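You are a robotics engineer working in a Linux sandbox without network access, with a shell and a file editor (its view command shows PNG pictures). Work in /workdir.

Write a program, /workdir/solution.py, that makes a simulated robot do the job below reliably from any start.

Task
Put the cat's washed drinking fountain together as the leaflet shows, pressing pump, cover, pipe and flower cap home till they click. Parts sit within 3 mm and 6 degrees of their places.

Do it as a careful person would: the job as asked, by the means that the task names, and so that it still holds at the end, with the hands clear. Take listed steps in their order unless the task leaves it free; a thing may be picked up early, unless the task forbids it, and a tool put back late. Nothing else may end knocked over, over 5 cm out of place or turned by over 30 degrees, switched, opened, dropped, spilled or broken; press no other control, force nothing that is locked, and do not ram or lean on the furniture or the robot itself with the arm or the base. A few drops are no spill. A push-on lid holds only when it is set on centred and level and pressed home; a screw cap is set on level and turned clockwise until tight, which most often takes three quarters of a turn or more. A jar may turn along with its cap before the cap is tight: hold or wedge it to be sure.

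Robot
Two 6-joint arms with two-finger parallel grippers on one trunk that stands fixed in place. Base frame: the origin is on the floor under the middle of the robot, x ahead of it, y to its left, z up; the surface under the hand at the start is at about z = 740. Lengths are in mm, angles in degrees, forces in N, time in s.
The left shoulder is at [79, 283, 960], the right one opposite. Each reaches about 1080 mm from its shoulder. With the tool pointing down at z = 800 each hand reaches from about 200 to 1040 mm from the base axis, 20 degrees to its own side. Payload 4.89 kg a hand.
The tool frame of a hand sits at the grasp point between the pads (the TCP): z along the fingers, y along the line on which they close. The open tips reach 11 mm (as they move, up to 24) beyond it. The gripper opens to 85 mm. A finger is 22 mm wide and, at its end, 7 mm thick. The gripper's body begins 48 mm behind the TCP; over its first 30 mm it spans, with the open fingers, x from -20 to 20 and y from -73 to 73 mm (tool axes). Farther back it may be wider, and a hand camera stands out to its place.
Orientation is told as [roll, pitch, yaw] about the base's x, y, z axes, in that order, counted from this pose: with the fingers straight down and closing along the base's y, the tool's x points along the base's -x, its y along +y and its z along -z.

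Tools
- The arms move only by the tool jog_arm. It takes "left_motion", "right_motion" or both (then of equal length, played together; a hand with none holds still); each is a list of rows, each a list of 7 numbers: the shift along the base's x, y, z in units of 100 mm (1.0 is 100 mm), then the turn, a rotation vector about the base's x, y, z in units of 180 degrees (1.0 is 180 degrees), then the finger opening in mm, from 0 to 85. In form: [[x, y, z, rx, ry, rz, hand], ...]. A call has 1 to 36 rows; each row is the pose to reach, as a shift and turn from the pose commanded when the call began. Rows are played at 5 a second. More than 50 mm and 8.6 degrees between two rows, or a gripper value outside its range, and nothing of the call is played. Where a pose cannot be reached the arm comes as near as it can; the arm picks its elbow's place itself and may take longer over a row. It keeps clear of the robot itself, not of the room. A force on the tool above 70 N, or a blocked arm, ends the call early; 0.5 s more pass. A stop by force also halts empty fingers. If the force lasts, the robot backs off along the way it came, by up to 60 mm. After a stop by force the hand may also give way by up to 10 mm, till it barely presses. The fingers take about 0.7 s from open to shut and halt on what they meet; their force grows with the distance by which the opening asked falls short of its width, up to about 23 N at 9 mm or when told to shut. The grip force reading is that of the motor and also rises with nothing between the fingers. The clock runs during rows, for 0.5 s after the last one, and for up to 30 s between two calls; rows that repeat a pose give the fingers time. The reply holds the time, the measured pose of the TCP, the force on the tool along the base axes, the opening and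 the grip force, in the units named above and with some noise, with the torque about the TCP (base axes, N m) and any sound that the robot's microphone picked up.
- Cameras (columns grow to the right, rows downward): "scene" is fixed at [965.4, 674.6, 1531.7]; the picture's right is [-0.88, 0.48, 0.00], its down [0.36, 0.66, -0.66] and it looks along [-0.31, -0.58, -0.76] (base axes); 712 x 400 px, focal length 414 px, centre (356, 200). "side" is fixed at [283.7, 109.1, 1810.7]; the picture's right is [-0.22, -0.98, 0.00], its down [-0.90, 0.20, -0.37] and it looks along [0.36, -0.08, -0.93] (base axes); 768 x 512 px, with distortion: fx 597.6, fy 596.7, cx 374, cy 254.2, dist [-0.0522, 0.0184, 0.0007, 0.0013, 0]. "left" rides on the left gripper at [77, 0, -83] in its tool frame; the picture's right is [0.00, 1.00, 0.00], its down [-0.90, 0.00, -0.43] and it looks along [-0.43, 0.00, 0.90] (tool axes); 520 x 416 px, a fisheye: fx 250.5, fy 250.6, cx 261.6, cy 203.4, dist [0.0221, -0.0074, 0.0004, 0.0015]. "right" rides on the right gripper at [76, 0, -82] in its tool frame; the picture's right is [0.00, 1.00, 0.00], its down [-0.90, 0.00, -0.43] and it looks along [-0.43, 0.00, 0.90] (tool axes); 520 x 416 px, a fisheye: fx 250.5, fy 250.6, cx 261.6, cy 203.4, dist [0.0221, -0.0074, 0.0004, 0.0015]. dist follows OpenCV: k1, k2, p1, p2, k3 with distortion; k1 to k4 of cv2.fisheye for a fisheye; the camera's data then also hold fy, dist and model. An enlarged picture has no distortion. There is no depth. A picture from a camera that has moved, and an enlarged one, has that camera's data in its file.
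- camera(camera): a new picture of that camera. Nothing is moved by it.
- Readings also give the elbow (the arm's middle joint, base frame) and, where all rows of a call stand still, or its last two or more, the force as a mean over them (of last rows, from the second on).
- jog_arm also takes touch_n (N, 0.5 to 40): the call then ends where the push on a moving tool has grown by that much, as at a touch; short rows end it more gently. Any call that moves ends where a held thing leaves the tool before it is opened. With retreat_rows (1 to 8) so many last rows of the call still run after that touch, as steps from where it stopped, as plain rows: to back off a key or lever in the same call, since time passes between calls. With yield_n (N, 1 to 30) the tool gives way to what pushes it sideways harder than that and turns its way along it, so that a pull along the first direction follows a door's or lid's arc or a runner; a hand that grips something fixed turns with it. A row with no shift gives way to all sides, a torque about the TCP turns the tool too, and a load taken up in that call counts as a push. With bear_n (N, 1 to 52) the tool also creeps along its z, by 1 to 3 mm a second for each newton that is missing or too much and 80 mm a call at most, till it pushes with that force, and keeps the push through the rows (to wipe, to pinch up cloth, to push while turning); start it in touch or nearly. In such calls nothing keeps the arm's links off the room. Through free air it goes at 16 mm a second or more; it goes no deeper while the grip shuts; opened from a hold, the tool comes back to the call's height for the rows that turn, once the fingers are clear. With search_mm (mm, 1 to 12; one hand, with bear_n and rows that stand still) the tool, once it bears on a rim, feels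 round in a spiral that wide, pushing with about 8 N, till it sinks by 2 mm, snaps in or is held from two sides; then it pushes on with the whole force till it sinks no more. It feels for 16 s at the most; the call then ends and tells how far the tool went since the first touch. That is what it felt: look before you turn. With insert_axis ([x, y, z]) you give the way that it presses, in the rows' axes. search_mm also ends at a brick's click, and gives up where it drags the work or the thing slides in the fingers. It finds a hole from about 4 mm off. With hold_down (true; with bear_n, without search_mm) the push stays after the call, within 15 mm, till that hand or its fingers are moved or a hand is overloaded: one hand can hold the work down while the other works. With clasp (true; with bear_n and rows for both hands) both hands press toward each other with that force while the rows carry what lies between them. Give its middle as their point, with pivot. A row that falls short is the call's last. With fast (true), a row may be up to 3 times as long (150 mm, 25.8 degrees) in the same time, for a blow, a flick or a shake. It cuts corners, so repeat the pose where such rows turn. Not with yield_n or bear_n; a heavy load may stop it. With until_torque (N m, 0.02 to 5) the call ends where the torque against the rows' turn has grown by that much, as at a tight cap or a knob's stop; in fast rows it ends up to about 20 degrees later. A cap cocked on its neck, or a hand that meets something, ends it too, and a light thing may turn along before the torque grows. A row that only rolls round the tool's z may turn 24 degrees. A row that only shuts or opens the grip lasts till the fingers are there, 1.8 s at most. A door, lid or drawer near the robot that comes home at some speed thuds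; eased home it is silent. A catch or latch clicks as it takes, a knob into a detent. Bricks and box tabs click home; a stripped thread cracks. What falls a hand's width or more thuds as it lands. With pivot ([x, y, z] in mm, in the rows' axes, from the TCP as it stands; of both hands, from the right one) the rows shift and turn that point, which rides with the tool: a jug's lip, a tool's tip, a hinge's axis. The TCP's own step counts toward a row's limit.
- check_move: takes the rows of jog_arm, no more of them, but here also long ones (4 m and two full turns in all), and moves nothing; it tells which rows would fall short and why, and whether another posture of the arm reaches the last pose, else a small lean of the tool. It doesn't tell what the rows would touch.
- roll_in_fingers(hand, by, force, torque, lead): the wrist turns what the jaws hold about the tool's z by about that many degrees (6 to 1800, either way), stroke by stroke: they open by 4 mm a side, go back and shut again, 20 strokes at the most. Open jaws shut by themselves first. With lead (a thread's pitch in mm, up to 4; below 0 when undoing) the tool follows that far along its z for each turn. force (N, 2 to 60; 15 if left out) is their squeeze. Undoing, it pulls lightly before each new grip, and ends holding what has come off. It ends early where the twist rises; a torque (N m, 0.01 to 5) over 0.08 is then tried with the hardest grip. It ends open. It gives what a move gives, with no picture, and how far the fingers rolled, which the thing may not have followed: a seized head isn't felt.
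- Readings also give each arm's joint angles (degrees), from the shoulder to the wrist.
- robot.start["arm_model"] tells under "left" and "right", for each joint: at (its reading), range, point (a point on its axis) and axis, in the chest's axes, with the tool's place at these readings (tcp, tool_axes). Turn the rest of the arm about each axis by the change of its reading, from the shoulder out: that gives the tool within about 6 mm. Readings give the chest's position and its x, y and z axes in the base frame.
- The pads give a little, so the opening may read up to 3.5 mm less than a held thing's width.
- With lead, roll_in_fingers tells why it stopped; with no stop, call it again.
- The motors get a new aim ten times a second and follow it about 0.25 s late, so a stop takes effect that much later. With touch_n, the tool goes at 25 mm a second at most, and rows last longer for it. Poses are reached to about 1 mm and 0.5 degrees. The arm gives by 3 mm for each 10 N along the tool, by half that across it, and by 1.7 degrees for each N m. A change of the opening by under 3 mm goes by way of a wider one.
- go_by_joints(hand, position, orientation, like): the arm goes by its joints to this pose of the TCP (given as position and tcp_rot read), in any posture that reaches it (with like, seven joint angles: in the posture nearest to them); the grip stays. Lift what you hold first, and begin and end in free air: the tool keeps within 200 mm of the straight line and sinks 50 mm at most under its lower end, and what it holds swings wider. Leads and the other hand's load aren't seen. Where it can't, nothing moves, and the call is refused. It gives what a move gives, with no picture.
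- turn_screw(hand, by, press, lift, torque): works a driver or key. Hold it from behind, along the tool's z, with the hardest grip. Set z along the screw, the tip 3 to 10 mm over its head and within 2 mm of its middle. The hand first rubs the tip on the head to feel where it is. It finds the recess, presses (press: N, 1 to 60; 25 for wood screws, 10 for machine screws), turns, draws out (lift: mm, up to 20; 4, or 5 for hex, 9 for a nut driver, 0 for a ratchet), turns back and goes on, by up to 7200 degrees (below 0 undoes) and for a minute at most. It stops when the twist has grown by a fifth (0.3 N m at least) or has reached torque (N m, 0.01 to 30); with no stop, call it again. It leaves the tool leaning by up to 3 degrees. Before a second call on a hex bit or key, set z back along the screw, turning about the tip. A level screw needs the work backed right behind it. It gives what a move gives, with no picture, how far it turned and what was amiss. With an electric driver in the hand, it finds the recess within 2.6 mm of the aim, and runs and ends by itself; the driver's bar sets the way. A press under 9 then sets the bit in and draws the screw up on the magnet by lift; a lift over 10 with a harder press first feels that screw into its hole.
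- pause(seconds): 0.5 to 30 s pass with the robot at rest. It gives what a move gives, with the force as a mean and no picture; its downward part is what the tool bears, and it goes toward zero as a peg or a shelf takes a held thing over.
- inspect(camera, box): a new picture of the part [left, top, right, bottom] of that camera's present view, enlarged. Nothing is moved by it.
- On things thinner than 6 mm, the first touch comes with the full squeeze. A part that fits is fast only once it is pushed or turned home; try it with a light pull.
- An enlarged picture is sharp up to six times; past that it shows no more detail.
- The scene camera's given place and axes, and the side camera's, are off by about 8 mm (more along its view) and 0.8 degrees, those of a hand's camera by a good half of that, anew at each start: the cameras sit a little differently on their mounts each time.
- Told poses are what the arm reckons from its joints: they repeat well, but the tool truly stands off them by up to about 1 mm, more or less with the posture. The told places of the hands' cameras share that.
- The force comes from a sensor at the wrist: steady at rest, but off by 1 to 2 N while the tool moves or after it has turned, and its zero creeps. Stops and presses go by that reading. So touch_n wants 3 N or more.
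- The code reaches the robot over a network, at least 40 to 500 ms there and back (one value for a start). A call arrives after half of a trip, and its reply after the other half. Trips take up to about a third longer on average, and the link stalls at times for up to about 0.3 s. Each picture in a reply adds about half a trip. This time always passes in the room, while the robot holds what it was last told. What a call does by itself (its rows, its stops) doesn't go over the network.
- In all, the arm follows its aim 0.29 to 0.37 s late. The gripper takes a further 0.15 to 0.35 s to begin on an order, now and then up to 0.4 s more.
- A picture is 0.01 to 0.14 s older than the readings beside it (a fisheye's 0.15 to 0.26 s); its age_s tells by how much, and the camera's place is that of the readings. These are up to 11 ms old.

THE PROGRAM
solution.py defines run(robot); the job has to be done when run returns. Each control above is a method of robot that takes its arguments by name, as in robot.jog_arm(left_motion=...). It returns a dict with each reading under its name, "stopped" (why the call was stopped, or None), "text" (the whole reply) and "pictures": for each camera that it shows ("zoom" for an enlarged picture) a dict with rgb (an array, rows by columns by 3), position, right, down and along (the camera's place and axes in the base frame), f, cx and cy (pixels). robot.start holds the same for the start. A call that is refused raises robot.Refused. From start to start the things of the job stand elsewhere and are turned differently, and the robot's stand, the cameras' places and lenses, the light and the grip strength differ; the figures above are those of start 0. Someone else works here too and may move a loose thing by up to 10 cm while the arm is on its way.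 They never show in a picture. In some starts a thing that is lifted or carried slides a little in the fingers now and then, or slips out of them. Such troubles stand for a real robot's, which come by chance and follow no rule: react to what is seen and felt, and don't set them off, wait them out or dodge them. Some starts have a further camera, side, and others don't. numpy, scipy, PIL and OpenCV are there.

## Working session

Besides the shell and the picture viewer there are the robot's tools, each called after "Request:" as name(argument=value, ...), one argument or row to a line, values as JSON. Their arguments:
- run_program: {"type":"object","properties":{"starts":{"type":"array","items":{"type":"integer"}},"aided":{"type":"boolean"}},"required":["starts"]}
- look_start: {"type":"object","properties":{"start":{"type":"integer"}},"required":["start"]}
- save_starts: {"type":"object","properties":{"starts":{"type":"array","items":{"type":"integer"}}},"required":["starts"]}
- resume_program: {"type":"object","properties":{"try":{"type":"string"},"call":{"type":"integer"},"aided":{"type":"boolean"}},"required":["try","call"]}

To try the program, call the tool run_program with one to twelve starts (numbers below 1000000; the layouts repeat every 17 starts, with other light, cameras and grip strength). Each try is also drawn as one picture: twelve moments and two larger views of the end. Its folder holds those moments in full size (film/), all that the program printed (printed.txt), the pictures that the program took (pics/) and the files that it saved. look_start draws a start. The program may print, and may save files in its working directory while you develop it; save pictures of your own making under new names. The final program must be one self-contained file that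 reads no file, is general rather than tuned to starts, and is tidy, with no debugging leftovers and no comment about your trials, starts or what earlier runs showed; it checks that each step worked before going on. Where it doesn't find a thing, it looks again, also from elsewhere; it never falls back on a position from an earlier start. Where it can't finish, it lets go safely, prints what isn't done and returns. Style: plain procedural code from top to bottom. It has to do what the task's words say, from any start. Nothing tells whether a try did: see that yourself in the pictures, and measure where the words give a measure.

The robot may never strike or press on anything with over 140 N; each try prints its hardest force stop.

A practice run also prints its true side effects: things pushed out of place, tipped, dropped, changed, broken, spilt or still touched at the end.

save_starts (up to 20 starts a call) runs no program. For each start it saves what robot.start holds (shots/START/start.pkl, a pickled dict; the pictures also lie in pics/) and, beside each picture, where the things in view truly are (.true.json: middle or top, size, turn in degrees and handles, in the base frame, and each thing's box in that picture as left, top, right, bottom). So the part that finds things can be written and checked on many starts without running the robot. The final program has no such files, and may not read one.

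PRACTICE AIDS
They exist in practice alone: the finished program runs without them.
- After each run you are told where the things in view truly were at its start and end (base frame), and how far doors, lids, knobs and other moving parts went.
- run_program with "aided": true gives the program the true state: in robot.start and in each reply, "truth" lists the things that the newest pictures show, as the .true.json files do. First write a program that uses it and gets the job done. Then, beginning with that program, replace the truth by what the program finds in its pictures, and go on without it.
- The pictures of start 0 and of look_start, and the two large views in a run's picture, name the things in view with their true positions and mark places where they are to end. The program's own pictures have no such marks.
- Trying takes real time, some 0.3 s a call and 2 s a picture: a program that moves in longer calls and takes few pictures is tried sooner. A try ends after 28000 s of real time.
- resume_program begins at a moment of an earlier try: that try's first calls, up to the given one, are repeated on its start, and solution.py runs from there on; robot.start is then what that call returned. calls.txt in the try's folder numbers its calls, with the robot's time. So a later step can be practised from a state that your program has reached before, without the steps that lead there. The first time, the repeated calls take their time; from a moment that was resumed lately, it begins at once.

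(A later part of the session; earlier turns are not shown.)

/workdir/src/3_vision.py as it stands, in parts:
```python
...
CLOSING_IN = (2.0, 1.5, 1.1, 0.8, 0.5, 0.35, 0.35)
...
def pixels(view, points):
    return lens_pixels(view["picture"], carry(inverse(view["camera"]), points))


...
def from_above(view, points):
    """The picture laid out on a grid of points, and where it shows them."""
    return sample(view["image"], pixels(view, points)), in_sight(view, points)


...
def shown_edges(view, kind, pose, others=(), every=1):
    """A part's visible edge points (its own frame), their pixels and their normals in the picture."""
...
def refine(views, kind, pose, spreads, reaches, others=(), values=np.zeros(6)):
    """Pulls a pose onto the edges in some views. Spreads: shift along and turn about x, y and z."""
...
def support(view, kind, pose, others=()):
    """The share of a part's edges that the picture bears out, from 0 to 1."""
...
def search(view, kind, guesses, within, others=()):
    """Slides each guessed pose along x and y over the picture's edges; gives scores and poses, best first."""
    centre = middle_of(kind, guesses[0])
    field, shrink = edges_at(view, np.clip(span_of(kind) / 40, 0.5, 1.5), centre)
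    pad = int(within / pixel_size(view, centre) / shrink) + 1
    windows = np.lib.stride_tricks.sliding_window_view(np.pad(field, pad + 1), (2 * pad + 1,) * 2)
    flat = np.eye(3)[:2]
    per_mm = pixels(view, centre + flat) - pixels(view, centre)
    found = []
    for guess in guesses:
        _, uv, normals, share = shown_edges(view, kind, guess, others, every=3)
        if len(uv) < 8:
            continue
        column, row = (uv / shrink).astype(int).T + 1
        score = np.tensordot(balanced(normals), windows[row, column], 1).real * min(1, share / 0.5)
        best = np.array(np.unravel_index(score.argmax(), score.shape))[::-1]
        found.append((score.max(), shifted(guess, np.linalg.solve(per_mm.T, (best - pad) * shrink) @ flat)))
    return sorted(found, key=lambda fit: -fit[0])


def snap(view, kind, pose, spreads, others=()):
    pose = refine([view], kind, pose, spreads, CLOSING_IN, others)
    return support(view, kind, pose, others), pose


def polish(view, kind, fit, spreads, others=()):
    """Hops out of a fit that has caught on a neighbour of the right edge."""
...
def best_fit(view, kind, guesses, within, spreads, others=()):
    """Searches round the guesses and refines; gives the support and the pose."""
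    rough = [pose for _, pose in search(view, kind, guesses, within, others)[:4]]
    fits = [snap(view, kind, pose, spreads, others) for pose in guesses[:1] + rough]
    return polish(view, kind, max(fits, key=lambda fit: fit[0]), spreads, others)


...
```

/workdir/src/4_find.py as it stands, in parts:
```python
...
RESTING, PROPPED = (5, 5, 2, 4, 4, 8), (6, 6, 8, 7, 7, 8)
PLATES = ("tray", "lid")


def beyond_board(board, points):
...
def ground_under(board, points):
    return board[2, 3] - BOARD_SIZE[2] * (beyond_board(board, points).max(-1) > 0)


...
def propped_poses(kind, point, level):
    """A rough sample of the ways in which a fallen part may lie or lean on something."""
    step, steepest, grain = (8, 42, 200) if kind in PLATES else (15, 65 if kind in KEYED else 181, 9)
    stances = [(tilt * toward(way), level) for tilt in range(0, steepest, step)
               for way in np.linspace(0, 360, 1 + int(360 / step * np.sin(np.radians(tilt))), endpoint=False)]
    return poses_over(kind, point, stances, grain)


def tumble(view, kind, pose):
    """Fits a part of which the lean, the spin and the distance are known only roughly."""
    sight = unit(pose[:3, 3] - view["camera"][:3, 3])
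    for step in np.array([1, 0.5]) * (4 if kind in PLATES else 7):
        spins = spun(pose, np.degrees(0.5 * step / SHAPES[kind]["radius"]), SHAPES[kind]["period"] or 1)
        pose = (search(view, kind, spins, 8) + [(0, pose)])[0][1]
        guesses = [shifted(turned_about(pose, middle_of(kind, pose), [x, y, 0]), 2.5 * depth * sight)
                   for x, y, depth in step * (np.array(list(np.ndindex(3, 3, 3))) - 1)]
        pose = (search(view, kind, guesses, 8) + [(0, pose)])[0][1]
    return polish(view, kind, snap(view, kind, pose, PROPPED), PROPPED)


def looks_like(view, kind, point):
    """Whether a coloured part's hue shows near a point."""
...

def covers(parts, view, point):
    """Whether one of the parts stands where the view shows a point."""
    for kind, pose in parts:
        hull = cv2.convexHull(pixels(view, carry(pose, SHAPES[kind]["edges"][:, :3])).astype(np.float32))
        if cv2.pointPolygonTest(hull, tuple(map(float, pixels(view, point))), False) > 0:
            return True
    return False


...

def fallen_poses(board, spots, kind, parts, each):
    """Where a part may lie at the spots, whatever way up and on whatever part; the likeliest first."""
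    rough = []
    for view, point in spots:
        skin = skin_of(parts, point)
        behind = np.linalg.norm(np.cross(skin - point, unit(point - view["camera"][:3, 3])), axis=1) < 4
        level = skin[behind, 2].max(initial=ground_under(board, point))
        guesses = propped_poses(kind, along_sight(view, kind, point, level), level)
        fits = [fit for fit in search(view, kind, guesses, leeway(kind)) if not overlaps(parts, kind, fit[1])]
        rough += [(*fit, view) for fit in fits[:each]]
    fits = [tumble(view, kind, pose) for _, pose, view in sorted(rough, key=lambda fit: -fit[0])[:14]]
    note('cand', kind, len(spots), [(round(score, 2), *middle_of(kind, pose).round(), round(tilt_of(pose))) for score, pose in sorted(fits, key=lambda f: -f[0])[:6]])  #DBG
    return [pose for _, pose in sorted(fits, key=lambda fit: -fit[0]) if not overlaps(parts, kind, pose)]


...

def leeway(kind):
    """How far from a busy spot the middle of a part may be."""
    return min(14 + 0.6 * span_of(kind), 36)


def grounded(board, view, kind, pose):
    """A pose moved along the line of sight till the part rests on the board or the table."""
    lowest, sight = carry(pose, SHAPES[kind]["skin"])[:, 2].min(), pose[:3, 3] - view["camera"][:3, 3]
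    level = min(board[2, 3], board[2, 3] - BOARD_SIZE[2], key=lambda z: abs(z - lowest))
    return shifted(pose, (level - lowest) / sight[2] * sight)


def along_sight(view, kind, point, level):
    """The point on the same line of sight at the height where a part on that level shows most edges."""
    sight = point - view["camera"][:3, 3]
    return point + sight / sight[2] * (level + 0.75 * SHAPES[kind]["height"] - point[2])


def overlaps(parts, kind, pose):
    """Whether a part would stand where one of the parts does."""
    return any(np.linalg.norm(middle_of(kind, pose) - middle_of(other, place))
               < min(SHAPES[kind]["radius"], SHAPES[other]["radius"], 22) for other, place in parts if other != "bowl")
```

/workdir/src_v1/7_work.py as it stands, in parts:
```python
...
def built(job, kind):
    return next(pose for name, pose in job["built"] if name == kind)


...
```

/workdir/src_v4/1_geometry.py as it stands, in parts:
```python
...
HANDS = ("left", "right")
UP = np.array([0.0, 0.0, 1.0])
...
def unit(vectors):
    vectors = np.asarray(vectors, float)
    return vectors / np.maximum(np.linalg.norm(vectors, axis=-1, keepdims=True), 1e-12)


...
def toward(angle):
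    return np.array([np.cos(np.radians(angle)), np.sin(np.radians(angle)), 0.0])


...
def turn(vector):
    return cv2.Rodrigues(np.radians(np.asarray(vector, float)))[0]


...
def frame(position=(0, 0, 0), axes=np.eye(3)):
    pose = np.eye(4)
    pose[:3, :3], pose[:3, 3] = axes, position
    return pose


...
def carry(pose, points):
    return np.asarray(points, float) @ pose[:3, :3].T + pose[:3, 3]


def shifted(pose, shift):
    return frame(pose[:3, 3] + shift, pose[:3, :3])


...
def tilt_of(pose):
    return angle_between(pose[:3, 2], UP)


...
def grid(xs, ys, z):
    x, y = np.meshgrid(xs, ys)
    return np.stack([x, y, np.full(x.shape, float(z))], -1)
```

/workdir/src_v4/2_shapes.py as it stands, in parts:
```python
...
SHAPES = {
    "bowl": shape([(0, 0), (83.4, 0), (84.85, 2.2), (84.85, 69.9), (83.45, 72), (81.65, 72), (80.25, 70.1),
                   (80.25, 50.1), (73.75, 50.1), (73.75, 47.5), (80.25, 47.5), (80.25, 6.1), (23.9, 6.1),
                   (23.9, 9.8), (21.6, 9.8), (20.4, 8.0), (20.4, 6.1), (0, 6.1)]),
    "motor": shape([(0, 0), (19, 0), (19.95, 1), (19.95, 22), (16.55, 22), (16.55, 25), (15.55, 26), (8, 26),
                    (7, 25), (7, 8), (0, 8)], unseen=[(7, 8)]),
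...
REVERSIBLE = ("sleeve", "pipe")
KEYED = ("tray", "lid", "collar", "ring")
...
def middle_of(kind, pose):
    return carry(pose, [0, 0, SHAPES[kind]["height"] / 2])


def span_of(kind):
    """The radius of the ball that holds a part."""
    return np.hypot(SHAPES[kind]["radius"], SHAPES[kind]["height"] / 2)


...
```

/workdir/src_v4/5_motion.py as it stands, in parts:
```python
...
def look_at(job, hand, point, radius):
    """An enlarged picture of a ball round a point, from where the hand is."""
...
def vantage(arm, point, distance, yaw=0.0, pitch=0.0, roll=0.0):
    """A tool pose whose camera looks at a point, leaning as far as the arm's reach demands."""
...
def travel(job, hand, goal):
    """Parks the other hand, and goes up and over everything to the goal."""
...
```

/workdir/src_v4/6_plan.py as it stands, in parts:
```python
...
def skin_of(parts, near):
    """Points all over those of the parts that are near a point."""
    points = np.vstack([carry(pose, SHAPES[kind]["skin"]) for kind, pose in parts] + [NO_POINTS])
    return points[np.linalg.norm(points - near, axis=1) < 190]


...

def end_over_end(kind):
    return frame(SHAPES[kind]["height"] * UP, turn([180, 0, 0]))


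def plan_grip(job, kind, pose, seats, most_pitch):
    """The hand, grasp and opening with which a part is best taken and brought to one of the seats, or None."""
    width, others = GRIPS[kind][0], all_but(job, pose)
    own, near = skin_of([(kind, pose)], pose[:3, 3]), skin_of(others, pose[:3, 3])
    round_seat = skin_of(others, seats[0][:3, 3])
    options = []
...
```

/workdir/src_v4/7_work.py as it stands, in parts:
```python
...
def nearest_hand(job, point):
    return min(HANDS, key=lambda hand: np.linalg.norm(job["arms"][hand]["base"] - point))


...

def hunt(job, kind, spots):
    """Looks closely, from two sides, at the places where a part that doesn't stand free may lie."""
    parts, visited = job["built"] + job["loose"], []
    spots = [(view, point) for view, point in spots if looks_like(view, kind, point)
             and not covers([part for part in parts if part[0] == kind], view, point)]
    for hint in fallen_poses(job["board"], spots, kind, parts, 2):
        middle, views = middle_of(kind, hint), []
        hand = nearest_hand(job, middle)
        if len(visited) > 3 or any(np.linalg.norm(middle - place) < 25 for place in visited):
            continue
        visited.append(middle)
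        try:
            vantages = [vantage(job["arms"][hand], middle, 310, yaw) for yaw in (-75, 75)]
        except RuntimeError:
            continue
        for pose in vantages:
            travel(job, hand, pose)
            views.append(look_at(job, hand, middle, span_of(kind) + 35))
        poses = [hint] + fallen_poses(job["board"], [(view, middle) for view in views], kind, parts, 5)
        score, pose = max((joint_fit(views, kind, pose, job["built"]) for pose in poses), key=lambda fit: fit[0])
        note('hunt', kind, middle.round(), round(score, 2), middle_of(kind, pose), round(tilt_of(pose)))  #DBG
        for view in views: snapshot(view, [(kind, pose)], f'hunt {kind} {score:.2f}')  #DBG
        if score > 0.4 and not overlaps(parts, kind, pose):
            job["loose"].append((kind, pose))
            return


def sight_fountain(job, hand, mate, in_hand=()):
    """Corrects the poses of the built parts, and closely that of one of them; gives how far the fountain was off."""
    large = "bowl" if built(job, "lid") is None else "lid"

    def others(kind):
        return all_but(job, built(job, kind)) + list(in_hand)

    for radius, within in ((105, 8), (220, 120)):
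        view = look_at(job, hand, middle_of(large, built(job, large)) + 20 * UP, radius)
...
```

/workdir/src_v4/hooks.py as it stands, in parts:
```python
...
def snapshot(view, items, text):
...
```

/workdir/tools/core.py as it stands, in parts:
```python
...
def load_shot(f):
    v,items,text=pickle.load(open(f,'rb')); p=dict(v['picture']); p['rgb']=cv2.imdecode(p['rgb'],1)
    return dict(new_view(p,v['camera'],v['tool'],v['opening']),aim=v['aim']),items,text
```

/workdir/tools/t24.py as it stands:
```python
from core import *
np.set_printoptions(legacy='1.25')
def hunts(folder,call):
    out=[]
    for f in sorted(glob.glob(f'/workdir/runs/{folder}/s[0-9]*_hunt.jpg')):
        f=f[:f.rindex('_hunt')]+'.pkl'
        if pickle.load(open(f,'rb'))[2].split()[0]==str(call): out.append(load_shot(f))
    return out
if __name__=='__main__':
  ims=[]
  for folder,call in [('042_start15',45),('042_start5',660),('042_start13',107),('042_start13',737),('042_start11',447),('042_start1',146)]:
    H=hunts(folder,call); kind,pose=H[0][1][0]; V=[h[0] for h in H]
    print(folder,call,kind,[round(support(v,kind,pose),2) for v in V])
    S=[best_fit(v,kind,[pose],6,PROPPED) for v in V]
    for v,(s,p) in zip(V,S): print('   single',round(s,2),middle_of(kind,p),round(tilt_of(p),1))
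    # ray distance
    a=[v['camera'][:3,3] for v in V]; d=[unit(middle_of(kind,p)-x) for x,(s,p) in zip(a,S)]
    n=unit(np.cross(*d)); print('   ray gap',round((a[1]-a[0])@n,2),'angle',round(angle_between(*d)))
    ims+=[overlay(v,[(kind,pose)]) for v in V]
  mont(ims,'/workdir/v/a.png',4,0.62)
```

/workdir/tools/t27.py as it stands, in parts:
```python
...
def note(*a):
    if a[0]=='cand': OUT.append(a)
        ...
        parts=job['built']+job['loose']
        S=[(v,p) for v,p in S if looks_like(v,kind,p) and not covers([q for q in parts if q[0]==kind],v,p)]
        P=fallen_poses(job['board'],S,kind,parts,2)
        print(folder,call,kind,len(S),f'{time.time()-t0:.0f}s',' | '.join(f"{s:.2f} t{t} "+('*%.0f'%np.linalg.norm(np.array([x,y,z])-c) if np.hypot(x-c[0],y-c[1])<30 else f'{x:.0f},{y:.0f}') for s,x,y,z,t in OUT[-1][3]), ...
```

```bash
cd /workdir/runs; grep -h "truth carbon" 041_start8/log.txt 042_start11/log.txt 042_start2/log.txt 042_start13/log.txt 042_start5/log.txt | cut -c1-140 | awk '!s[$7$8$9]++' | grep -v "tilt 0" | head -30; cat 041_start8/printed.txt | tail -5; python - <<'EOF'
import json,glob
for g in glob.glob('/workdir/shots/0/pics/*scene.true.json'):
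    for t in json.load(open(g))['things']: print(t)
EOF
```

```text
[389 631s]   truth carbon filter pod [405.0, -181.0, 772.0] [745.0, 799.0] tilt 42 yaw -18.0 bowl [684.0, -125.0, 788.0]
[94 182s]   truth carbon filter pod [607.0, 181.0, 755.0] [739.0, 771.0] tilt 21 yaw 37.0 bowl [719.0, -19.0, 788.0]
[195 337s]   truth carbon filter pod [606.0, 181.0, 755.0] [739.0, 771.0] tilt 20 yaw 37.0 bowl [719.0, -19.0, 788.0]
[423 686s]   truth carbon filter pod [761.0, 13.0, 818.0] [805.0, 832.0] tilt 11 yaw 117.0 bowl [719.0, -19.0, 788.0]
[119 207s]   truth carbon filter pod [904.0, 221.0, 758.0] [736.0, 779.0] tilt 30 yaw -160.0 bowl [719.0, -161.0, 788.0]
[182 312s]   truth carbon filter pod [904.0, 221.0, 757.0] [736.0, 779.0] tilt 30 yaw -160.0 bowl [719.0, -161.0, 788.0]
Setback: the pod wasn't found
Setback: the pod wasn't found
Setback: the pod wasn't found
Not done: put in the pod, put in the lid, put in the collar, put in the ring, put in the cap
sim 891.1 cpu 135 calls 583
{'name': 'pump impeller', 'centre': [651.0, 184.0, 765.0], 'size': [22.0, 22.0, 26.0], 'yaw': 81.0, 'tilt': 0, 'foot_top_z': [752.0, 778.0], 'box': [375, 216, 384, 228]}
{'name': 'foam sleeve', 'centre': [440.0, -43.0, 767.0], 'size': [58.0, 58.0, 30.0], 'yaw': -100.0, 'tilt': 0, 'foot_top_z': [752.0, 782.0], 'box': [393, 124, 415, 146]}
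{'name': 'filter tray', 'centre': [858.0, 95.0, 761.0], 'size': [157.0, 157.0, 19.0], 'yaw': 159.0, 'tilt': 0, 'foot_top_z': [752.0, 771.0], 'box': [245, 203, 316, 262]}
{'name': 'carbon filter pod', 'centre': [677.0, 252.0, 755.0], 'size': [46.0, 46.0, 15.0], 'yaw': 39.0, 'tilt': 20, 'foot_top_z': [739.0, 770.0], 'box': [374, 241, 395, 263]}
{'name': 'carbon filter pod', 'centre': [839.0, 392.0, 747.0], 'size': [46.0, 46.0, 15.0], 'yaw': -130.0, 'tilt': 0, 'foot_top_z': [740.0, 755.0], 'box': [336, 329, 361, 356]}
{'name': 'carbon filter pod', 'centre': [325.0, -157.0, 759.0], 'size': [46.0, 46.0, 15.0], 'yaw': 143.0, 'tilt': 0, 'foot_top_z': [752.0, 767.0], 'box': [407, 97, 423, 110]}
{'name': 'fountain lid', 'centre': [541.0, -202.0, 765.0], 'size': [171.0, 171.0, 26.0], 'yaw': -135.0, 'tilt': 0, 'foot_top_z': [752.0, 778.0], 'box': [315, 97, 374, 136]}
{'name': 'leaf collar', 'centre': [916.0, 287.0, 756.0], 'size': [64.0, 70.0, 14.0], 'yaw': 65.0, 'tilt': 18, 'foot_top_z': [737.0, 775.0], 'box': [273, 296, 308, 330]}
{'name': 'petal ring', 'centre': [399.0, -277.0, 759.0], 'size': [72.0, 63.0, 14.0], 'yaw': -99.0, 'tilt': 0, 'foot_top_z': [752.0, 766.0], 'box': [363, 84, 385, 98]}
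{'name': 'pump motor', 'centre': [711.0, 162.0, 765.0], 'size': [40.0, 40.0, 26.0], 'yaw': -83.0, 'tilt': 0, 'foot_top_z': [752.0, 778.0], 'box': [343, 217, 360, 236]}
{'name': 'pump cover', 'centre': [536.0, 102.0, 762.0], 'size': [39.0, 39.0, 27.0], 'yaw': 146.0, 'tilt': 35, 'foot_top_z': [739.0, 786.0], 'box': [393, 175, 409, 192]}
{'name': 'riser pipe', 'centre': [398.0, -119.0, 794.0], 'size': [17.0, 17.0, 84.0], 'yaw': -135.0, 'tilt': 0, 'foot_top_z': [752.0, 836.0], 'box': [398, 94, 407, 121]}
{'name': 'flower cap', 'centre': [618.0, 130.0, 760.0], 'size': [26.0, 26.0, 16.0], 'yaw': 47.0, 'tilt': 0, 'foot_top_z': [752.0, 767.0], 'box': [374, 198, 385, 209]}
{'name': 'fountain bowl', 'centre': [684.0, -55.0, 788.0], 'size': [170.0, 170.0, 72.0], 'yaw': -135.0, 'tilt': 0, 'foot_top_z': [752.0, 824.0], 'box': [286, 124, 355, 190]}
{'name': 'fountain parts board', 'centre': [647.0, -18.0, 754.0], 'size': [790.0, 310.0, 28.0], 'yaw': -135.0, 'tilt': 0, 'foot_top_z': [740.0, 768.0], 'box': [213, 77, 427, 328]}
```

```bash
cd /workdir/tools; cat > t28.py <<'EOF'
from core import *
import collections
def evidence(view,kind,pose): return (support(view,kind,pose)-0.3)*len(shown_edges(view,kind,pose)[0])
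R=collections.defaultdict(list)
files=[f for folder in ['041_start3','041_start9','041_start14','041_start4','041_start7','042_start5','042_start11','042_start2'] for f in sorted(glob.glob(f'/workdir/runs/{folder}/s[0-9]*.pkl'))]
for f in files:
    v,items,text=pickle.load(open(f,'rb')); w=text.split()
    if w[1]!='loose' or w[2] not in ('motor','cover','cap','impeller','pod') or float(w[3])<.4: continue
    v,items,text=load_shot(f); kind,pose=items[0]
    twin=pose@end_over_end(kind)
    sight=unit(pose[:3,3]-v['camera'][:3,3])
    s,twin=best_fit(v,kind,[shifted(twin,d*sight) for d in (0,-4,4,-8,8)],5,PROPPED)
    face=from_above(v,carry(pose,grid(*[np.linspace(-11,11,23)]*2,15)))[0].mean(-1)
    R[kind].append((support(v,kind,pose),s,evidence(v,kind,pose),evidence(v,kind,twin),face.std()/face.mean()))
for k in sorted(R):
    a=np.array(R[k]); print(k,len(a),'mean',a.mean(0),'min support diff',(a[:,0]-a[:,1]).min().round(2),'min evid diff',(a[:,2]-a[:,3]).min().round(1),'speckle min',a[:,4].min().round(2))
from t24 import hunts
for v,items,text in hunts('042_start1',146):
    kind,pose=items[0]; twin=pose@end_over_end(kind); sight=unit(pose[:3,3]-v['camera'][:3,3])
    s,twin=best_fit(v,kind,[shifted(twin,d*sight) for d in (0,-4,4,-8,8)],5,PROPPED)
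    print(support(v,kind,pose),s,evidence(v,kind,pose),evidence(v,kind,twin),middle_of(kind,twin),tilt_of(twin))
EOF
python t28.py
```

```text
cap 18 mean [ 0.86  0.58 77.82 37.47  0.19] min support diff 0.2 min evid diff 28.5 speckle min 0.13
cover 20 mean [  0.72   0.34 114.71  10.4    0.28] min support diff 0.28 min evid diff 78.6 speckle min 0.23
impeller 22 mean [ 0.73  0.33 89.95  3.25  0.34] min support diff 0.28 min evid diff 65.9 speckle min 0.26
motor 16 mean [  0.79   0.48 163.01  34.31   0.64] min support diff 0.21 min evid diff 102.3 speckle min 0.48
pod 62 mean [  0.7    0.74 109.13  88.14   0.38] min support diff -0.11 min evid diff 6.4 speckle min 0.37
0.285187863092697 0.6503600999476528 -4.902817316317289 68.3202194897923 [950.18 338.14 752.79] 179.80987332285176
0.26830079481131885 0.6292358990678983 -10.714331353774224 64.20100031824018 [950.32 338.52 752.17] 179.874466782124
```

```bash
cd /workdir; python - <<'EOF'
p='/workdir/src/2_shapes.py'; s=open(p).read()
s=s.replace('''def span_of(kind):''','''def end_over_end(kind):
    return frame(SHAPES[kind]["height"] * UP, turn([180, 0, 0]))


def lowest_of(kind, pose):
    return carry(pose, SHAPES[kind]["skin"])[:, 2].min()


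def span_of(kind):''')
open(p,'w').write(s)

p='/workdir/src/6_plan.py'; s=open(p).read()
s=s.replace('''def end_over_end(kind):
    return frame(SHAPES[kind]["height"] * UP, turn([180, 0, 0]))


''','')
open(p,'w').write(s)

p='/workdir/src/4_find.py'; s=open(p).read()
old=s[s.index('def fallen_poses('):s.index('def leeway(')]
new='''def fallen_poses(job, spots, kind, each):
    """Where a part may lie at the spots, whatever way up and on whatever part; with their support, best first."""
    parts, bowl, rough = job["built"] + job["loose"], job["built"][:1], []
    alike = [part for part in job["loose"] if part[0] in DRUMS] + [part for part in job["built"] if part[0] == kind]

    def free(view, pose):
        return not overlaps(parts, kind, pose) and not covers(alike, view, middle_of(kind, pose), 0.6)

    for view, point in spots:
        if looks_like(view, kind, point) and not covers(alike, view, point):
            skin = skin_of(parts, point)
            behind = np.linalg.norm(np.cross(skin - point, unit(point - view["camera"][:3, 3])), axis=1) < 4
            level = skin[behind, 2].max(initial=ground_under(job["board"], point))
            guesses = propped_poses(kind, along_sight(view, kind, point, level), level)
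            fits = (fit for fit in search(view, kind, guesses, leeway(kind), bowl) if free(view, fit[1]))
            rough += [(*fit, view) for _, fit in zip(range(each), fits)]
    fits = [(*tumble(view, kind, pose, bowl), view) for _, pose, view in sorted(rough, key=lambda fit: -fit[0])[:16]]
    fits = sorted([(score, pose) for score, pose, view in fits if free(view, pose)], key=lambda fit: -fit[0])
    note('cand', kind, len(spots), [(round(score, 2), *middle_of(kind, pose).round(), round(tilt_of(pose))) for score, pose in fits[:6]])  #DBG
    return fits


def joint_fit(views, kind, pose, others):
    """Fits a pose from one of the views to all of them; gives the least support and the pose."""
    sights = [unit(pose[:3, 3] - view["camera"][:3, 3]) for view in views]
    guesses = [shifted(pose, depth * sight) for sight in sights for depth in np.arange(-24, 25, 2)]
    pose = max(guesses, key=lambda guess: min(search(view, kind, [guess], 1.5, others)[0][0] for view in views))
    pose = refine(views, kind, pose, PROPPED, CLOSING_IN, others)
    return min(snap(view, kind, pose, (0.7, 0.7, 0.7, 1, 1, 1), others)[0] for view in views), pose


def turned_over(view, kind, fit, others):
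    """Whether the picture suits a fitted part better end over end. A pod is speckled on its top alone."""
    score, pose = fit
    twin, sight = pose @ end_over_end(kind), unit(middle_of(kind, pose) - view["camera"][:3, 3])
    if kind == "pod":
        facing = -sight @ pose[:3, 2]
        spots = grid(*[np.linspace(-11, 11, 23)] * 2, SHAPES[kind]["height"])
        shades = from_above(view, carry(pose if facing > 0 else twin, spots))[0].mean(-1)
        return abs(facing) > 0.35 and (facing > 0) != (np.median(abs(np.diff(shades))) > 0.04 * shades.mean())
    return kind in TURNABLE and best_fit(view, kind, [twin], 5, PROPPED, others)[0] > score + 0.08


'''
s=s.replace(old,new)
s=s.replace('''PLATES = ("tray", "lid")''','''PLATES = ("tray", "lid")
DRUMS = ("motor", "cover", "sleeve", "pod")
TURNABLE = ("motor", "impeller", "cover", "pod", "cap")''')
s=s.replace('''    step, steepest, grain = (8, 42, 200) if kind in PLATES else (15, 65 if kind in KEYED else 181, 9)
    stances = [(tilt * toward(way), level) for tilt in range(0, steepest, step)''','''    step, grain = (8, 200) if kind in PLATES else (15, 9)
    steepest = 180 if kind in TURNABLE else 90 if kind in REVERSIBLE else 40 if kind in PLATES else 60
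    stances = [(tilt * toward(way), level) for tilt in range(0, steepest + 1, step)''')
s=s.replace('''def tumble(view, kind, pose):''','''def tumble(view, kind, pose, others):''')
s=s.replace('''        pose = (search(view, kind, spins, 8) + [(0, pose)])[0][1]''','''        pose = search(view, kind, spins, 8, others)[0][1]''')
s=s.replace('''        pose = (search(view, kind, guesses, 8) + [(0, pose)])[0][1]
    return polish(view, kind, snap(view, kind, pose, PROPPED), PROPPED)''','''        pose = search(view, kind, guesses, 8, others)[0][1]
    return polish(view, kind, snap(view, kind, pose, PROPPED, others), PROPPED, others)''')
s=s.replace('''def covers(parts, view, point):
    """Whether one of the parts stands where the view shows a point."""
    for kind, pose in parts:
        hull = cv2.convexHull(pixels(view, carry(pose, SHAPES[kind]["edges"][:, :3])).astype(np.float32))''','''def covers(parts, view, point, share=1.0):
    """Whether one of the parts, or that share of its width, stands where the view shows a point."""
    for kind, pose in parts:
        corners = carry(pose, SHAPES[kind]["edges"][:, :3] * [share, share, 1])
        hull = cv2.convexHull(pixels(view, corners).astype(np.float32))''')
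s=s.replace('''    lowest, sight = carry(pose, SHAPES[kind]["skin"])[:, 2].min(), pose[:3, 3] - view["camera"][:3, 3]''','''    lowest, sight = lowest_of(kind, pose), pose[:3, 3] - view["camera"][:3, 3]''')
open(p,'w').write(s)

p='/workdir/src/3_vision.py'; s=open(p).read()
s=s.replace('''        if len(uv) < 8:
            continue
        column''','''        if len(uv) < 8:
            found.append((0.0, guess))
            continue
        column''')
open(p,'w').write(s)
EOF
cd tools; python - <<'EOF'
s=open('t27.py').read()
s=s.replace('''        S=[(v,p) for v,p in S if looks_like(v,kind,p) and not covers([q for q in parts if q[0]==kind],v,p)]
        P=fallen_poses(job['board'],S,kind,parts,2)''','''        P=fallen_poses(job,S,kind,2)''')
open('t27.py','w').write(s)
EOF
(OMP_NUM_THREADS=1 python t27.py 0,1,2,7,6 > /tmp/a.txt 2>&1 &) ; OMP_NUM_THREADS=1 python t27.py 3,4,5,8; sleep 30; cat /tmp/a.txt
```

```text
042_start15 147 motor 89 19s 0.62 t162 653,-94 | 0.54 t149 643,-88 | 0.53 t162 648,-89 | 0.51 t157 638,-90 | 0.49 t166 807,98 | 0.48 t156 808,98
042_start15 183 motor 88 18s 0.59 t151 804,90 | 0.58 t150 800,90 | 0.57 t152 805,86 | 0.56 t155 801,87 | 0.53 t146 812,20 | 0.52 t146 816,19
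042_start15 220 motor 74 16s 0.60 t172 *1 | 0.53 t148 764,63 | 0.52 t154 643,-87 | 0.52 t149 731,27 | 0.52 t153 *21 | 0.51 t156 642,-85
042_start13 656 ring 53 17s 0.46 t19 *5 | 0.46 t19 *4 | 0.46 t19 *5 | 0.46 t19 *5 | 0.45 t19 *5 | 0.45 t55 665,81
042_start13 692 ring 48 15s 0.60 t19 *7 | 0.59 t19 *7 | 0.59 t19 *7 | 0.58 t19 *7 | 0.36 t55 459,-585 | 0.33 t62 900,379
042_start13 728 ring 40 11s 0.58 t19 *7 | 0.58 t19 *7 | 0.33 t61 704,-184 | 0.31 t67 660,-208 | 0.27 t63 697,-159 | 0.27 t64 658,-208
042_start13 99 impeller 74 2s 0.44 t1 *10 | 0.27 t30 *21
042_start13 126 impeller 54 2s 0.54 t1 *3 | 0.53 t1 *3
041_start8 408 pod 39 10s 0.59 t120 *10 | 0.48 t134 *16 | 0.42 t155 *16 | 0.41 t154 *8 | 0.34 t124 554,-410 | 0.34 t105 252,-254
041_start8 427 pod 50 13s 0.72 t138 *11 | 0.72 t138 *11 | 0.61 t92 *10 | 0.53 t105 573,211 | 0.52 t110 572,206 | 0.49 t170 702,-157
041_start8 446 pod 62 15s 0.69 t139 *12 | 0.69 t139 *12 | 0.67 t42 *12 | 0.60 t75 *11 | 0.51 t174 708,-160 | 0.47 t114 714,-159
042_start0 71 motor 70 15s 0.67 t169 *17 | 0.67 t169 *17 | 0.61 t152 820,68 | 0.54 t149 878,108 | 0.53 t153 878,109 | 0.46 t147 885,105
042_start0 106 motor 53 12s 0.64 t169 *16 | 0.64 t169 *16 | 0.63 t169 *16 | 0.49 t151 *27 | 0.48 t151 *27 | 0.48 t151 *29
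042_start0 141 motor 72 15s 0.53 t152 878,119 | 0.50 t150 879,118 | 0.49 t151 825,77 | 0.48 t159 670,-54 | 0.48 t158 *32 | 0.47 t157 668,-55
042_start1 59 motor 78 17s 0.74 t179 *2 | 0.63 t96 *2 | 0.56 t148 859,30 | 0.55 t153 876,-39 | 0.55 t151 874,-39 | 0.54 t148 882,-42
042_start1 98 motor 83 19s 0.67 t179 *2 | 0.58 t42 918,-183 | 0.58 t119 *13 | 0.57 t150 866,44 | 0.55 t161 716,-159 | 0.55 t156 715,-155
042_start1 134 motor 74 14s 0.70 t179 *2 | 0.59 t157 711,-160 | 0.58 t162 707,-159 | 0.58 t162 707,-159 | 0.58 t157 711,-160 | 0.52 t159 711,-160
042_start12 141 cover 64 13s 0.55 t141 *15 | 0.54 t141 *15 | 0.42 t28 849,-40 | 0.39 t16 704,-235 | 0.39 t155 866,-106 | 0.37 t33 868,-108
042_start12 177 cover 50 13s 0.54 t145 *1 | 0.53 t145 *1 | 0.53 t145 *1 | 0.42 t32 863,-16 | 0.40 t161 861,-126 | 0.40 t44 *10
042_start12 214 cover 60 15s 0.40 t24 701,-229 | 0.40 t162 862,-133 | 0.40 t24 701,-229 | 0.38 t162 863,-132 | 0.38 t146 798,-113 | 0.37 t152 869,-92
042_start5 655 cap 58 3s 0.72 t1 *2 | 0.72 t1 *2 | 0.72 t1 *2 | 0.68 t2 *2 | 0.68 t2 *2 | 0.61 t178 *6
042_start5 679 cap 46 2s 0.74 t0 *1 | 0.74 t0 *1 | 0.74 t0 *1 | 0.74 t0 *1
042_start11 442 pod 59 15s 0.70 t10 *1 | 0.70 t11 *1 | 0.70 t11 *1 | 0.69 t169 *1 | 0.69 t11 *1 | 0.69 t169 *1
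```

```bash
cd /workdir; python - <<'EOF'
p='/workdir/src/7_work.py'; s=open(p).read()
old=s[s.index('def hunt(job, kind, spots):'):s.index('def sight_fountain(')]
new='''def two_views(job, point, radius):
    """Close views of a place from two sides, or none where neither hand gets there."""
    for hand in sorted(HANDS, key=lambda hand: hand != nearest_hand(job, point)):
        for yaws in ((-75, 75), (-20, 100), (-100, 20)):
            poses, views = [vantage(job["arms"][hand], point, 310, yaw) for yaw in yaws], []
            for pose in poses if all(pose is not None for pose in poses) else ():
                travel(job, hand, pose)
                views.append(look_at(job, hand, point, radius))
            if views:
                return views
    return []


def fallen_near(job, kind, views, point, reach):
    """The pose of a part that two views agree on within reach of a point, or None."""
    offsets = [offset for offset in grid(*[np.arange(-90, 91, 30.0)] * 2, 0).reshape(-1, 3)
               if np.linalg.norm(offset) <= reach]
    hints = fallen_poses(job, [(view, point + offset) for view in views for offset in offsets], kind, 2 if reach else 6)
    fits = [joint_fit(views, kind, pose, job["built"]) for _, pose in hints]
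    note('hunt', kind, point.round(), [(round(score, 2), *middle_of(kind, pose).round(), round(tilt_of(pose))) for score, pose in sorted(fits, key=lambda f: -f[0])[:4]])  #DBG
    for view in views: snapshot(view, [(kind, pose) for _, pose in sorted(fits, key=lambda f: -f[0])[:1]], f'hunt {kind}')  #DBG
    for score, pose in sorted(fits, key=lambda fit: -fit[0]):
        if score > 0.42 and not overlaps(job["built"] + job["loose"], kind, pose) \\
                and lowest_of(kind, pose) > ground_under(job["board"], carry(pose, SHAPES[kind]["skin"])).min() - 4:
            view = max(views, key=lambda view: abs(unit(pose[:3, 3] - view["camera"][:3, 3]) @ pose[:3, 2]))
            return pose @ end_over_end(kind) if turned_over(view, kind, pose, job["built"]) else pose
    return None


def hunt(job, kind, spots):
    """Looks closely for a part that doesn't stand free: round where it was last, then where a survey hints at it."""
    bowl, last = built(job, "bowl")[:3, 3], job["last seen"]
    places = [(middle_of(kind, pose), 0) for _, pose in fallen_poses(job, spots, kind, 2)]
    places = [(point, reach) for i, (point, reach) in enumerate(places)
              if all(np.linalg.norm((point - other)[:2]) > 25 for other, _ in places[:i])][:3]
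    if last is not None:
        over_bowl = np.linalg.norm((last - bowl)[:2]) < 110
        places.insert(1, (bowl + 40 * UP if over_bowl else np.r_[last[:2], bowl[2] + 10], 90))
    for point, reach in places:
        views = two_views(job, point, span_of(kind) + max(reach, 35))
        pose = fallen_near(job, kind, views, point, reach) if views else None
        if pose is not None:
            job["loose"].append((kind, pose))
            return


'''
s=s.replace(old,new)
open(p,'w').write(s)
p='/workdir/src/4_find.py'; s=open(p).read()
s=s.replace('''def turned_over(view, kind, fit, others):''','''def turned_over(view, kind, pose, others):''')
s=s.replace('''    score, pose = fit
    twin, sight''','''    twin, sight''')
s=s.replace('''    return kind in TURNABLE and best_fit(view, kind, [twin], 5, PROPPED, others)[0] > score + 0.08''','''    return kind in TURNABLE \\
        and best_fit(view, kind, [twin], 5, PROPPED, others)[0] > snap(view, kind, pose, PROPPED, others)[0] + 0.08''')
open(p,'w').write(s)
EOF
cd tools; cat > t29.py <<'EOF'
from t24 import *
import re
# all saved close hunts of some runs, through the present fallen_near
for folder in sys.argv[1].split(','):
    log=open(f'/workdir/runs/{folder}/log.txt').read()
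    cks=sorted(int(f.split('_')[-2]) for f in glob.glob(f'/workdir/runs/{folder}/ck_*_survey.pkl'))
    for call in [int(c) for c in re.findall(r'\[(\d+) \d+s\] hunt',log)][:int(sys.argv[2])]:
        H=hunts(folder,call); V=[h[0] for h in H]; kind=H[0][2].split()[2]
        job=pickle.load(open(f'/workdir/runs/{folder}/ck_{max(c for c in cks if c<call)}_survey.pkl','rb'))
        t0=time.time(); print(folder,call,end=' '); p=fallen_near(job,kind,V,V[0]['aim'],0)
        if p is not None: print('   ACCEPT',middle_of(kind,p),round(tilt_of(p)),f'{time.time()-t0:.0f}s',flush=True)
EOF
(OMP_NUM_THREADS=1 python t29.py 042_start1,042_start12,042_start0 12 > /tmp/a.txt 2>&1 &) ; OMP_NUM_THREADS=1 python t29.py 042_start13,042_start15,042_start5,042_start11,042_start2 13 | cut -c1-200; sleep 20; cut -c1-200 /tmp/a.txt
```

```text
042_start13 103 hunt impeller [696. -85. 734.] []
042_start13 107 hunt impeller [ 668. -149.  747.] [(0.65, 682.0, -135.0, 770.0, 0), (0.64, 682.0, -135.0, 770.0, 0), (0.64, 682.0, -135.0, 771.0, 2), (0.64, 681.0, -135.0, 770.0, 0)]
   ACCEPT [ 681.66 -135.16  770.38] 0 4s
042_start13 131 hunt impeller [ 682. -136.  769.] [(0.66, 681.0, -135.0, 771.0, 0), (0.66, 681.0, -135.0, 771.0, 0), (0.66, 681.0, -135.0, 771.0, 0), (0.66, 681.0, -135.0, 771.0, 0)]
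   ACCEPT [ 681.42 -135.07  771.2 ] 0 4s
042_start13 661 hunt ring [ 796. -219.  851.] [(0.24, 769.0, -238.0, 754.0, 79), (0.15, 842.0, -281.0, 748.0, 71), (0.12, 769.0, -228.0, 787.0, 33), (0.09, 851.0, -272.0, 773.0, 55)]
042_start13 665 hunt ring [ 778. -217.  873.] [(0.12, 757.0, -247.0, 755.0, 53), (0.08, 747.0, -229.0, 828.0, 66), (0.08, 795.0, -220.0, 823.0, 50), (0.07, 752.0, -238.0, 791.0, 26)]
042_start13 669 hunt ring [ 811. -273.  790.] [(0.12, 835.0, -307.0, 747.0, 72), (0.11, 842.0, -293.0, 738.0, 50), (0.1, 851.0, -299.0, 776.0, 69), (0.1, 842.0, -272.0, 790.0, 68)]
042_start13 673 hunt ring [ 824. -286.  765.] [(0.15, 842.0, -280.0, 752.0, 77), (0.13, 842.0, -297.0, 796.0, 70), (0.1, 841.0, -280.0, 756.0, 46), (0.09, 850.0, -283.0, 776.0, 65)]
042_start13 697 hunt ring [ 478. -550.  785.] [(0.07, 493.0, -534.0, 772.0, 42), (0.07, 505.0, -540.0, 733.0, 35), (0.07, 500.0, -540.0, 777.0, 65), (0.06, 511.0, -558.0, 736.0, 57)]
042_start13 701 hunt ring [ 792. -211.  828.] [(0.07, 796.0, -227.0, 875.0, 79), (0.06, 757.0, -223.0, 824.0, 27), (0.06, 756.0, -225.0, 824.0, 56), (0.06, 803.0, -170.0, 835.0, 44)]
042_start13 705 hunt ring [ 765. -187.  880.] [(0.13, 717.0, -192.0, 833.0, 39), (0.11, 739.0, -169.0, 834.0, 37), (0.09, 742.0, -170.0, 866.0, 65), (0.08, 742.0, -164.0, 845.0, 43)]
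042_start13 709 hunt ring [ 757. -246.  823.] [(0.18, 732.0, -210.0, 820.0, 39), (0.15, 731.0, -212.0, 825.0, 39), (0.14, 731.0, -209.0, 826.0, 11), (0.11, 734.0, -211.0, 825.0, 28)]
042_start13 733 hunt ring [ 890. -143.  751.] [(0.09, 927.0, -175.0, 736.0, 30), (0.09, 923.0, -177.0, 741.0, 2), (0.08, 924.0, -176.0, 738.0, 14), (0.08, 927.0, -185.0, 733.0, 67)]
042_start13 737 hunt ring [ 712. -217.  839.] [(0.56, 710.0, -215.0, 843.0, 19), (0.56, 710.0, -215.0, 843.0, 19), (0.56, 710.0, -215.0, 843.0, 19), (0.56, 710.0, -215.0, 843.0, 19)]
   ACCEPT [ 709.7  -214.91  843.44] 19 6s
042_start15 41 hunt cover [637. -88. 786.] [(0.25, 649.0, -85.0, 759.0, 148), (0.21, 647.0, -92.0, 772.0, 30), (0.17, 645.0, -86.0, 772.0, 26), (0.17, 649.0, -90.0, 756.0, 6)]
042_start15 45 hunt cover [502. -17. 767.] [(0.58, 501.0, -17.0, 766.0, 2), (0.58, 501.0, -17.0, 766.0, 2), (0.58, 501.0, -17.0, 766.0, 2), (0.58, 501.0, -17.0, 766.0, 2)]
   ACCEPT [501.11 -17.08 765.58] 2 4s
042_start15 72 hunt cover [ 412. -461.  756.] [(0.12, 445.0, -456.0, 768.0, 91), (0.12, 396.0, -443.0, 770.0, 78), (0.11, 446.0, -429.0, 789.0, 99), (0.11, 444.0, -439.0, 739.0, 99)]
042_start15 77 hunt cover [822. 298. 804.] [(0.12, 841.0, 311.0, 787.0, 98), (0.1, 814.0, 282.0, 789.0, 102), (0.09, 837.0, 309.0, 743.0, 75), (0.08, 818.0, 290.0, 746.0, 77)]
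042_start15 82 hunt cover [ 350. -162.  810.] [(0.11, 370.0, -153.0, 836.0, 93), (0.11, 350.0, -157.0, 824.0, 136), (0.11, 366.0, -143.0, 828.0, 114), (0.11, 358.0, -152.0, 811.0, 63)]
042_start15 86 hunt cover [ 247. -248.  807.] [(0.1, 251.0, -249.0, 774.0, 104), (0.1, 262.0, -242.0, 776.0, 99)]
042_start15 151 hunt motor [ 250. -236.  807.] []
042_start15 155 hunt motor [394. -77. 792.] []
042_start15 159 hunt motor [856. -29. 774.] [(0.21, 837.0, -5.0, 768.0, 135), (0.19, 828.0, -7.0, 771.0, 137), (0.16, 833.0, -9.0, 773.0, 132), (0.14, 856.0, -51.0, 736.0, 99)]
042_start15 164 hunt motor [829. 310. 789.] []
042_start15 187 hunt motor [ 419. -432.  735.] [(0.19, 446.0, -416.0, 752.0, 100), (0.15, 400.0, -400.0, 745.0, 103), (0.13, 439.0, -412.0, 755.0, 97), (0.13, 401.0, -388.0, 735.0, 80)]
042_start15 191 hunt motor [ 440. -493.  776.] [(0.23, 455.0, -501.0, 778.0, 84), (0.22, 459.0, -506.0, 774.0, 95), (0.21, 457.0, -504.0, 774.0, 85), (0.16, 453.0, -450.0, 742.0, 99)]
042_start15 196 hunt motor [829. 307. 798.] []
042_start5 660 hunt cap [ 659. -178.  832.] [(0.8, 657.0, -179.0, 834.0, 0), (0.8, 658.0, -178.0, 834.0, 0), (0.8, 657.0, -179.0, 834.0, 0), (0.8, 658.0, -178.0, 834.0, 0)]
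   ACCEPT [ 657.2  -178.53  833.52] 0 5s
042_start5 684 hunt cap [ 658. -179.  833.] [(0.75, 658.0, -178.0, 834.0, 1), (0.75, 658.0, -178.0, 834.0, 1), (0.75, 658.0, -178.0, 834.0, 0), (0.75, 658.0, -178.0, 834.0, 0)]
   ACCEPT [ 657.9  -178.28  834.39] 1 5s
042_start11 447 hunt pod [761.  12. 819.] [(0.7, 761.0, 13.0, 818.0, 170), (0.7, 761.0, 13.0, 819.0, 170), (0.7, 761.0, 13.0, 819.0, 170), (0.69, 761.0, 13.0, 819.0, 170)]
   ACCEPT [761.11  12.91 818.33] 10 5s
042_start2 749 hunt cap [ 685. -125.  881.] [(0.79, 685.0, -125.0, 880.0, 1), (0.79, 685.0, -125.0, 880.0, 1), (0.78, 685.0, -125.0, 880.0, 1), (0.78, 685.0, -125.0, 880.0, 1)]
   ACCEPT [ 685.27 -124.63  880.05] 1 5s
042_start1 64 hunt motor [950. 339. 755.] [(0.63, 950.0, 338.0, 753.0, 180), (0.62, 950.0, 338.0, 753.0, 180), (0.62, 950.0, 338.0, 753.0, 180), (0.62, 950.0, 338.0, 753.0, 180)]
   ACCEPT [950.01 338.35 753.22] 180 4s
042_start1 69 hunt motor [ 447. -476.  793.] [(0.17, 441.0, -469.0, 749.0, 90), (0.16, 451.0, -479.0, 747.0, 88), (0.14, 457.0, -485.0, 751.0, 80), (0.14, 451.0, -479.0, 751.0, 78)]
042_start1 74 hunt motor [984. 154. 802.] [(0.06, 979.0, 124.0, 782.0, 86)]
042_start1 79 hunt motor [ 304. -315.  723.] [(0.2, 297.0, -339.0, 780.0, 94), (0.15, 318.0, -299.0, 749.0, 103), (0.12, 319.0, -298.0, 751.0, 85), (0.1, 303.0, -328.0, 752.0, 107)]
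042_start1 102 hunt motor [990. 168. 800.] []
042_start1 107 hunt motor [ 391. -211.  805.] []
042_start1 111 hunt motor [888. -51. 766.] [(0.24, 892.0, -54.0, 767.0, 146), (0.23, 867.0, -35.0, 831.0, 159), (0.21, 890.0, -51.0, 764.0, 141), (0.19, 892.0, -52.0, 760.0, 133)]
042_start1 115 hunt motor [ 838. -290.  787.] [(0.19, 833.0, -288.0, 746.0, 100), (0.19, 828.0, -292.0, 748.0, 112), (0.17, 820.0, -304.0, 758.0, 98), (0.15, 823.0, -297.0, 747.0, 80)]
042_start1 138 hunt motor [601. 156. 789.] [(0.12, 613.0, 114.0, 740.0, 85), (0.08, 606.0, 100.0, 746.0, 70), (0.06, 611.0, 107.0, 751.0, 111), (0.05, 618.0, 179.0, 748.0, 106)]
042_start1 142 hunt motor [986. 161. 800.] []
042_start1 146 hunt motor [961. 349. 759.] [(0.64, 950.0, 338.0, 753.0, 180), (0.64, 950.0, 338.0, 753.0, 180), (0.63, 950.0, 338.0, 753.0, 180), (0.62, 950.0, 338.0, 753.0, 180)]
   ACCEPT [950.17 338.25 753.07] 180 4s
042_start1 151 hunt motor [812. -32. 764.] [(0.21, 816.0, -33.0, 766.0, 138), (0.17, 815.0, -34.0, 766.0, 132), (0.14, 818.0, -46.0, 800.0, 148), (0.12, 811.0, -18.0, 798.0, 153)]
042_start12 145 hunt cover [738.  87. 805.] []
042_start12 149 hunt cover [931. 117. 801.] [(0.13, 959.0, 114.0, 742.0, 73), (0.11, 954.0, 122.0, 729.0, 70), (0.08, 942.0, 133.0, 770.0, 75)]
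042_start12 153 hunt cover [955. 127. 767.] []
042_start12 158 hunt cover [ 421. -315.  838.] [(0.1, 422.0, -296.0, 806.0, 119), (0.09, 423.0, -306.0, 833.0, 88), (0.08, 434.0, -310.0, 835.0, 92), (0.08, 431.0, -312.0, 743.0, 129)]
042_start12 181 hunt cover [953. 133. 779.] []
042_start12 186 hunt cover [ 349. -363.  806.] []
042_start12 190 hunt cover [ 676. -165.  750.] [(0.13, 687.0, -148.0, 792.0, 77), (0.08, 682.0, -175.0, 798.0, 113), (0.08, 682.0, -167.0, 829.0, 81), (0.07, 664.0, -175.0, 756.0, 117)]
042_start12 195 hunt cover [ 450. -491.  766.] [(0.14, 443.0, -464.0, 752.0, 95), (0.13, 479.0, -487.0, 780.0, 75), (0.12, 460.0, -477.0, 805.0, 89), (0.11, 449.0, -479.0, 792.0, 106)]
042_start12 218 hunt cover [935. 125. 804.] [(0.1, 946.0, 127.0, 749.0, 76), (0.08, 939.0, 134.0, 746.0, 113), (0.07, 945.0, 120.0, 771.0, 96)]
042_start12 223 hunt cover [ 701. -229.  810.] [(0.26, 719.0, -235.0, 777.0, 19), (0.25, 722.0, -230.0, 771.0, 20), (0.22, 719.0, -230.0, 777.0, 20), (0.17, 718.0, -228.0, 778.0, 31)]
042_start12 228 hunt cover [ 341. -371.  801.] []
042_start12 233 hunt cover [747.  93. 804.] []
042_start0 40 hunt impeller [651. 183. 766.] [(0.74, 651.0, 182.0, 765.0, 0), (0.74, 651.0, 182.0, 765.0, 0), (0.74, 651.0, 182.0, 765.0, 0), (0.74, 651.0, 182.0, 765.0, 0)]
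   ACCEPT [651.16 182.43 765.47] 0 4s
042_start0 75 hunt motor [ 456. -400.  737.] [(0.16, 452.0, -410.0, 749.0, 91), (0.15, 481.0, -381.0, 753.0, 104), (0.14, 481.0, -381.0, 753.0, 78), (0.12, 468.0, -396.0, 739.0, 87)]
042_start0 79 hunt motor [ 424. -374.  761.] [(0.15, 441.0, -399.0, 750.0, 91), (0.15, 433.0, -391.0, 751.0, 83), (0.14, 439.0, -397.0, 750.0, 90), (0.13, 432.0, -396.0, 728.0, 89)]
042_start0 83 hunt motor [ 487. -473.  781.] [(0.16, 514.0, -443.0, 739.0, 89), (0.15, 511.0, -489.0, 773.0, 87), (0.11, 487.0, -477.0, 720.0, 97), (0.1, 495.0, -464.0, 811.0, 121)]
042_start0 87 hunt motor [ 527. -499.  726.] [(0.15, 509.0, -495.0, 740.0, 83), (0.14, 569.0, -496.0, 744.0, 84), (0.08, 555.0, -532.0, 736.0, 103), (0.08, 552.0, -542.0, 724.0, 134)]
042_start0 110 hunt motor [1000.   45.  739.] [(0.26, 1031.0, 22.0, 753.0, 154), (0.24, 1031.0, 21.0, 748.0, 153), (0.21, 1035.0, 21.0, 747.0, 148), (0.16, 1011.0, 10.0, 763.0, 156)]
042_start0 114 hunt motor [972.  27. 745.] [(0.2, 998.0, -4.0, 745.0, 96), (0.17, 972.0, -14.0, 765.0, 166), (0.14, 971.0, -17.0, 764.0, 103), (0.13, 988.0, -10.0, 745.0, 127)]
042_start0 118 hunt motor [835. 380. 789.] []
042_start0 122 hunt motor [683. 254. 774.] []
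042_start0 146 hunt motor [997.  55. 751.] [(0.22, 1031.0, 19.0, 753.0, 160), (0.14, 1029.0, 22.0, 770.0, 174), (0.13, 963.0, 32.0, 815.0, 73), (0.11, 1009.0, 20.0, 779.0, 116)]
042_start0 150 hunt motor [929.  31. 784.] [(0.13, 972.0, -17.0, 740.0, 59), (0.12, 964.0, -9.0, 786.0, 79), (0.12, 898.0, -15.0, 761.0, 98), (0.11, 921.0, 10.0, 772.0, 83)]
042_start0 154 hunt motor [893. 108. 778.] [(0.16, 900.0, 100.0, 765.0, 148), (0.12, 899.0, 110.0, 793.0, 117), (0.11, 900.0, 108.0, 775.0, 174), (0.09, 898.0, 109.0, 783.0, 158)]
```

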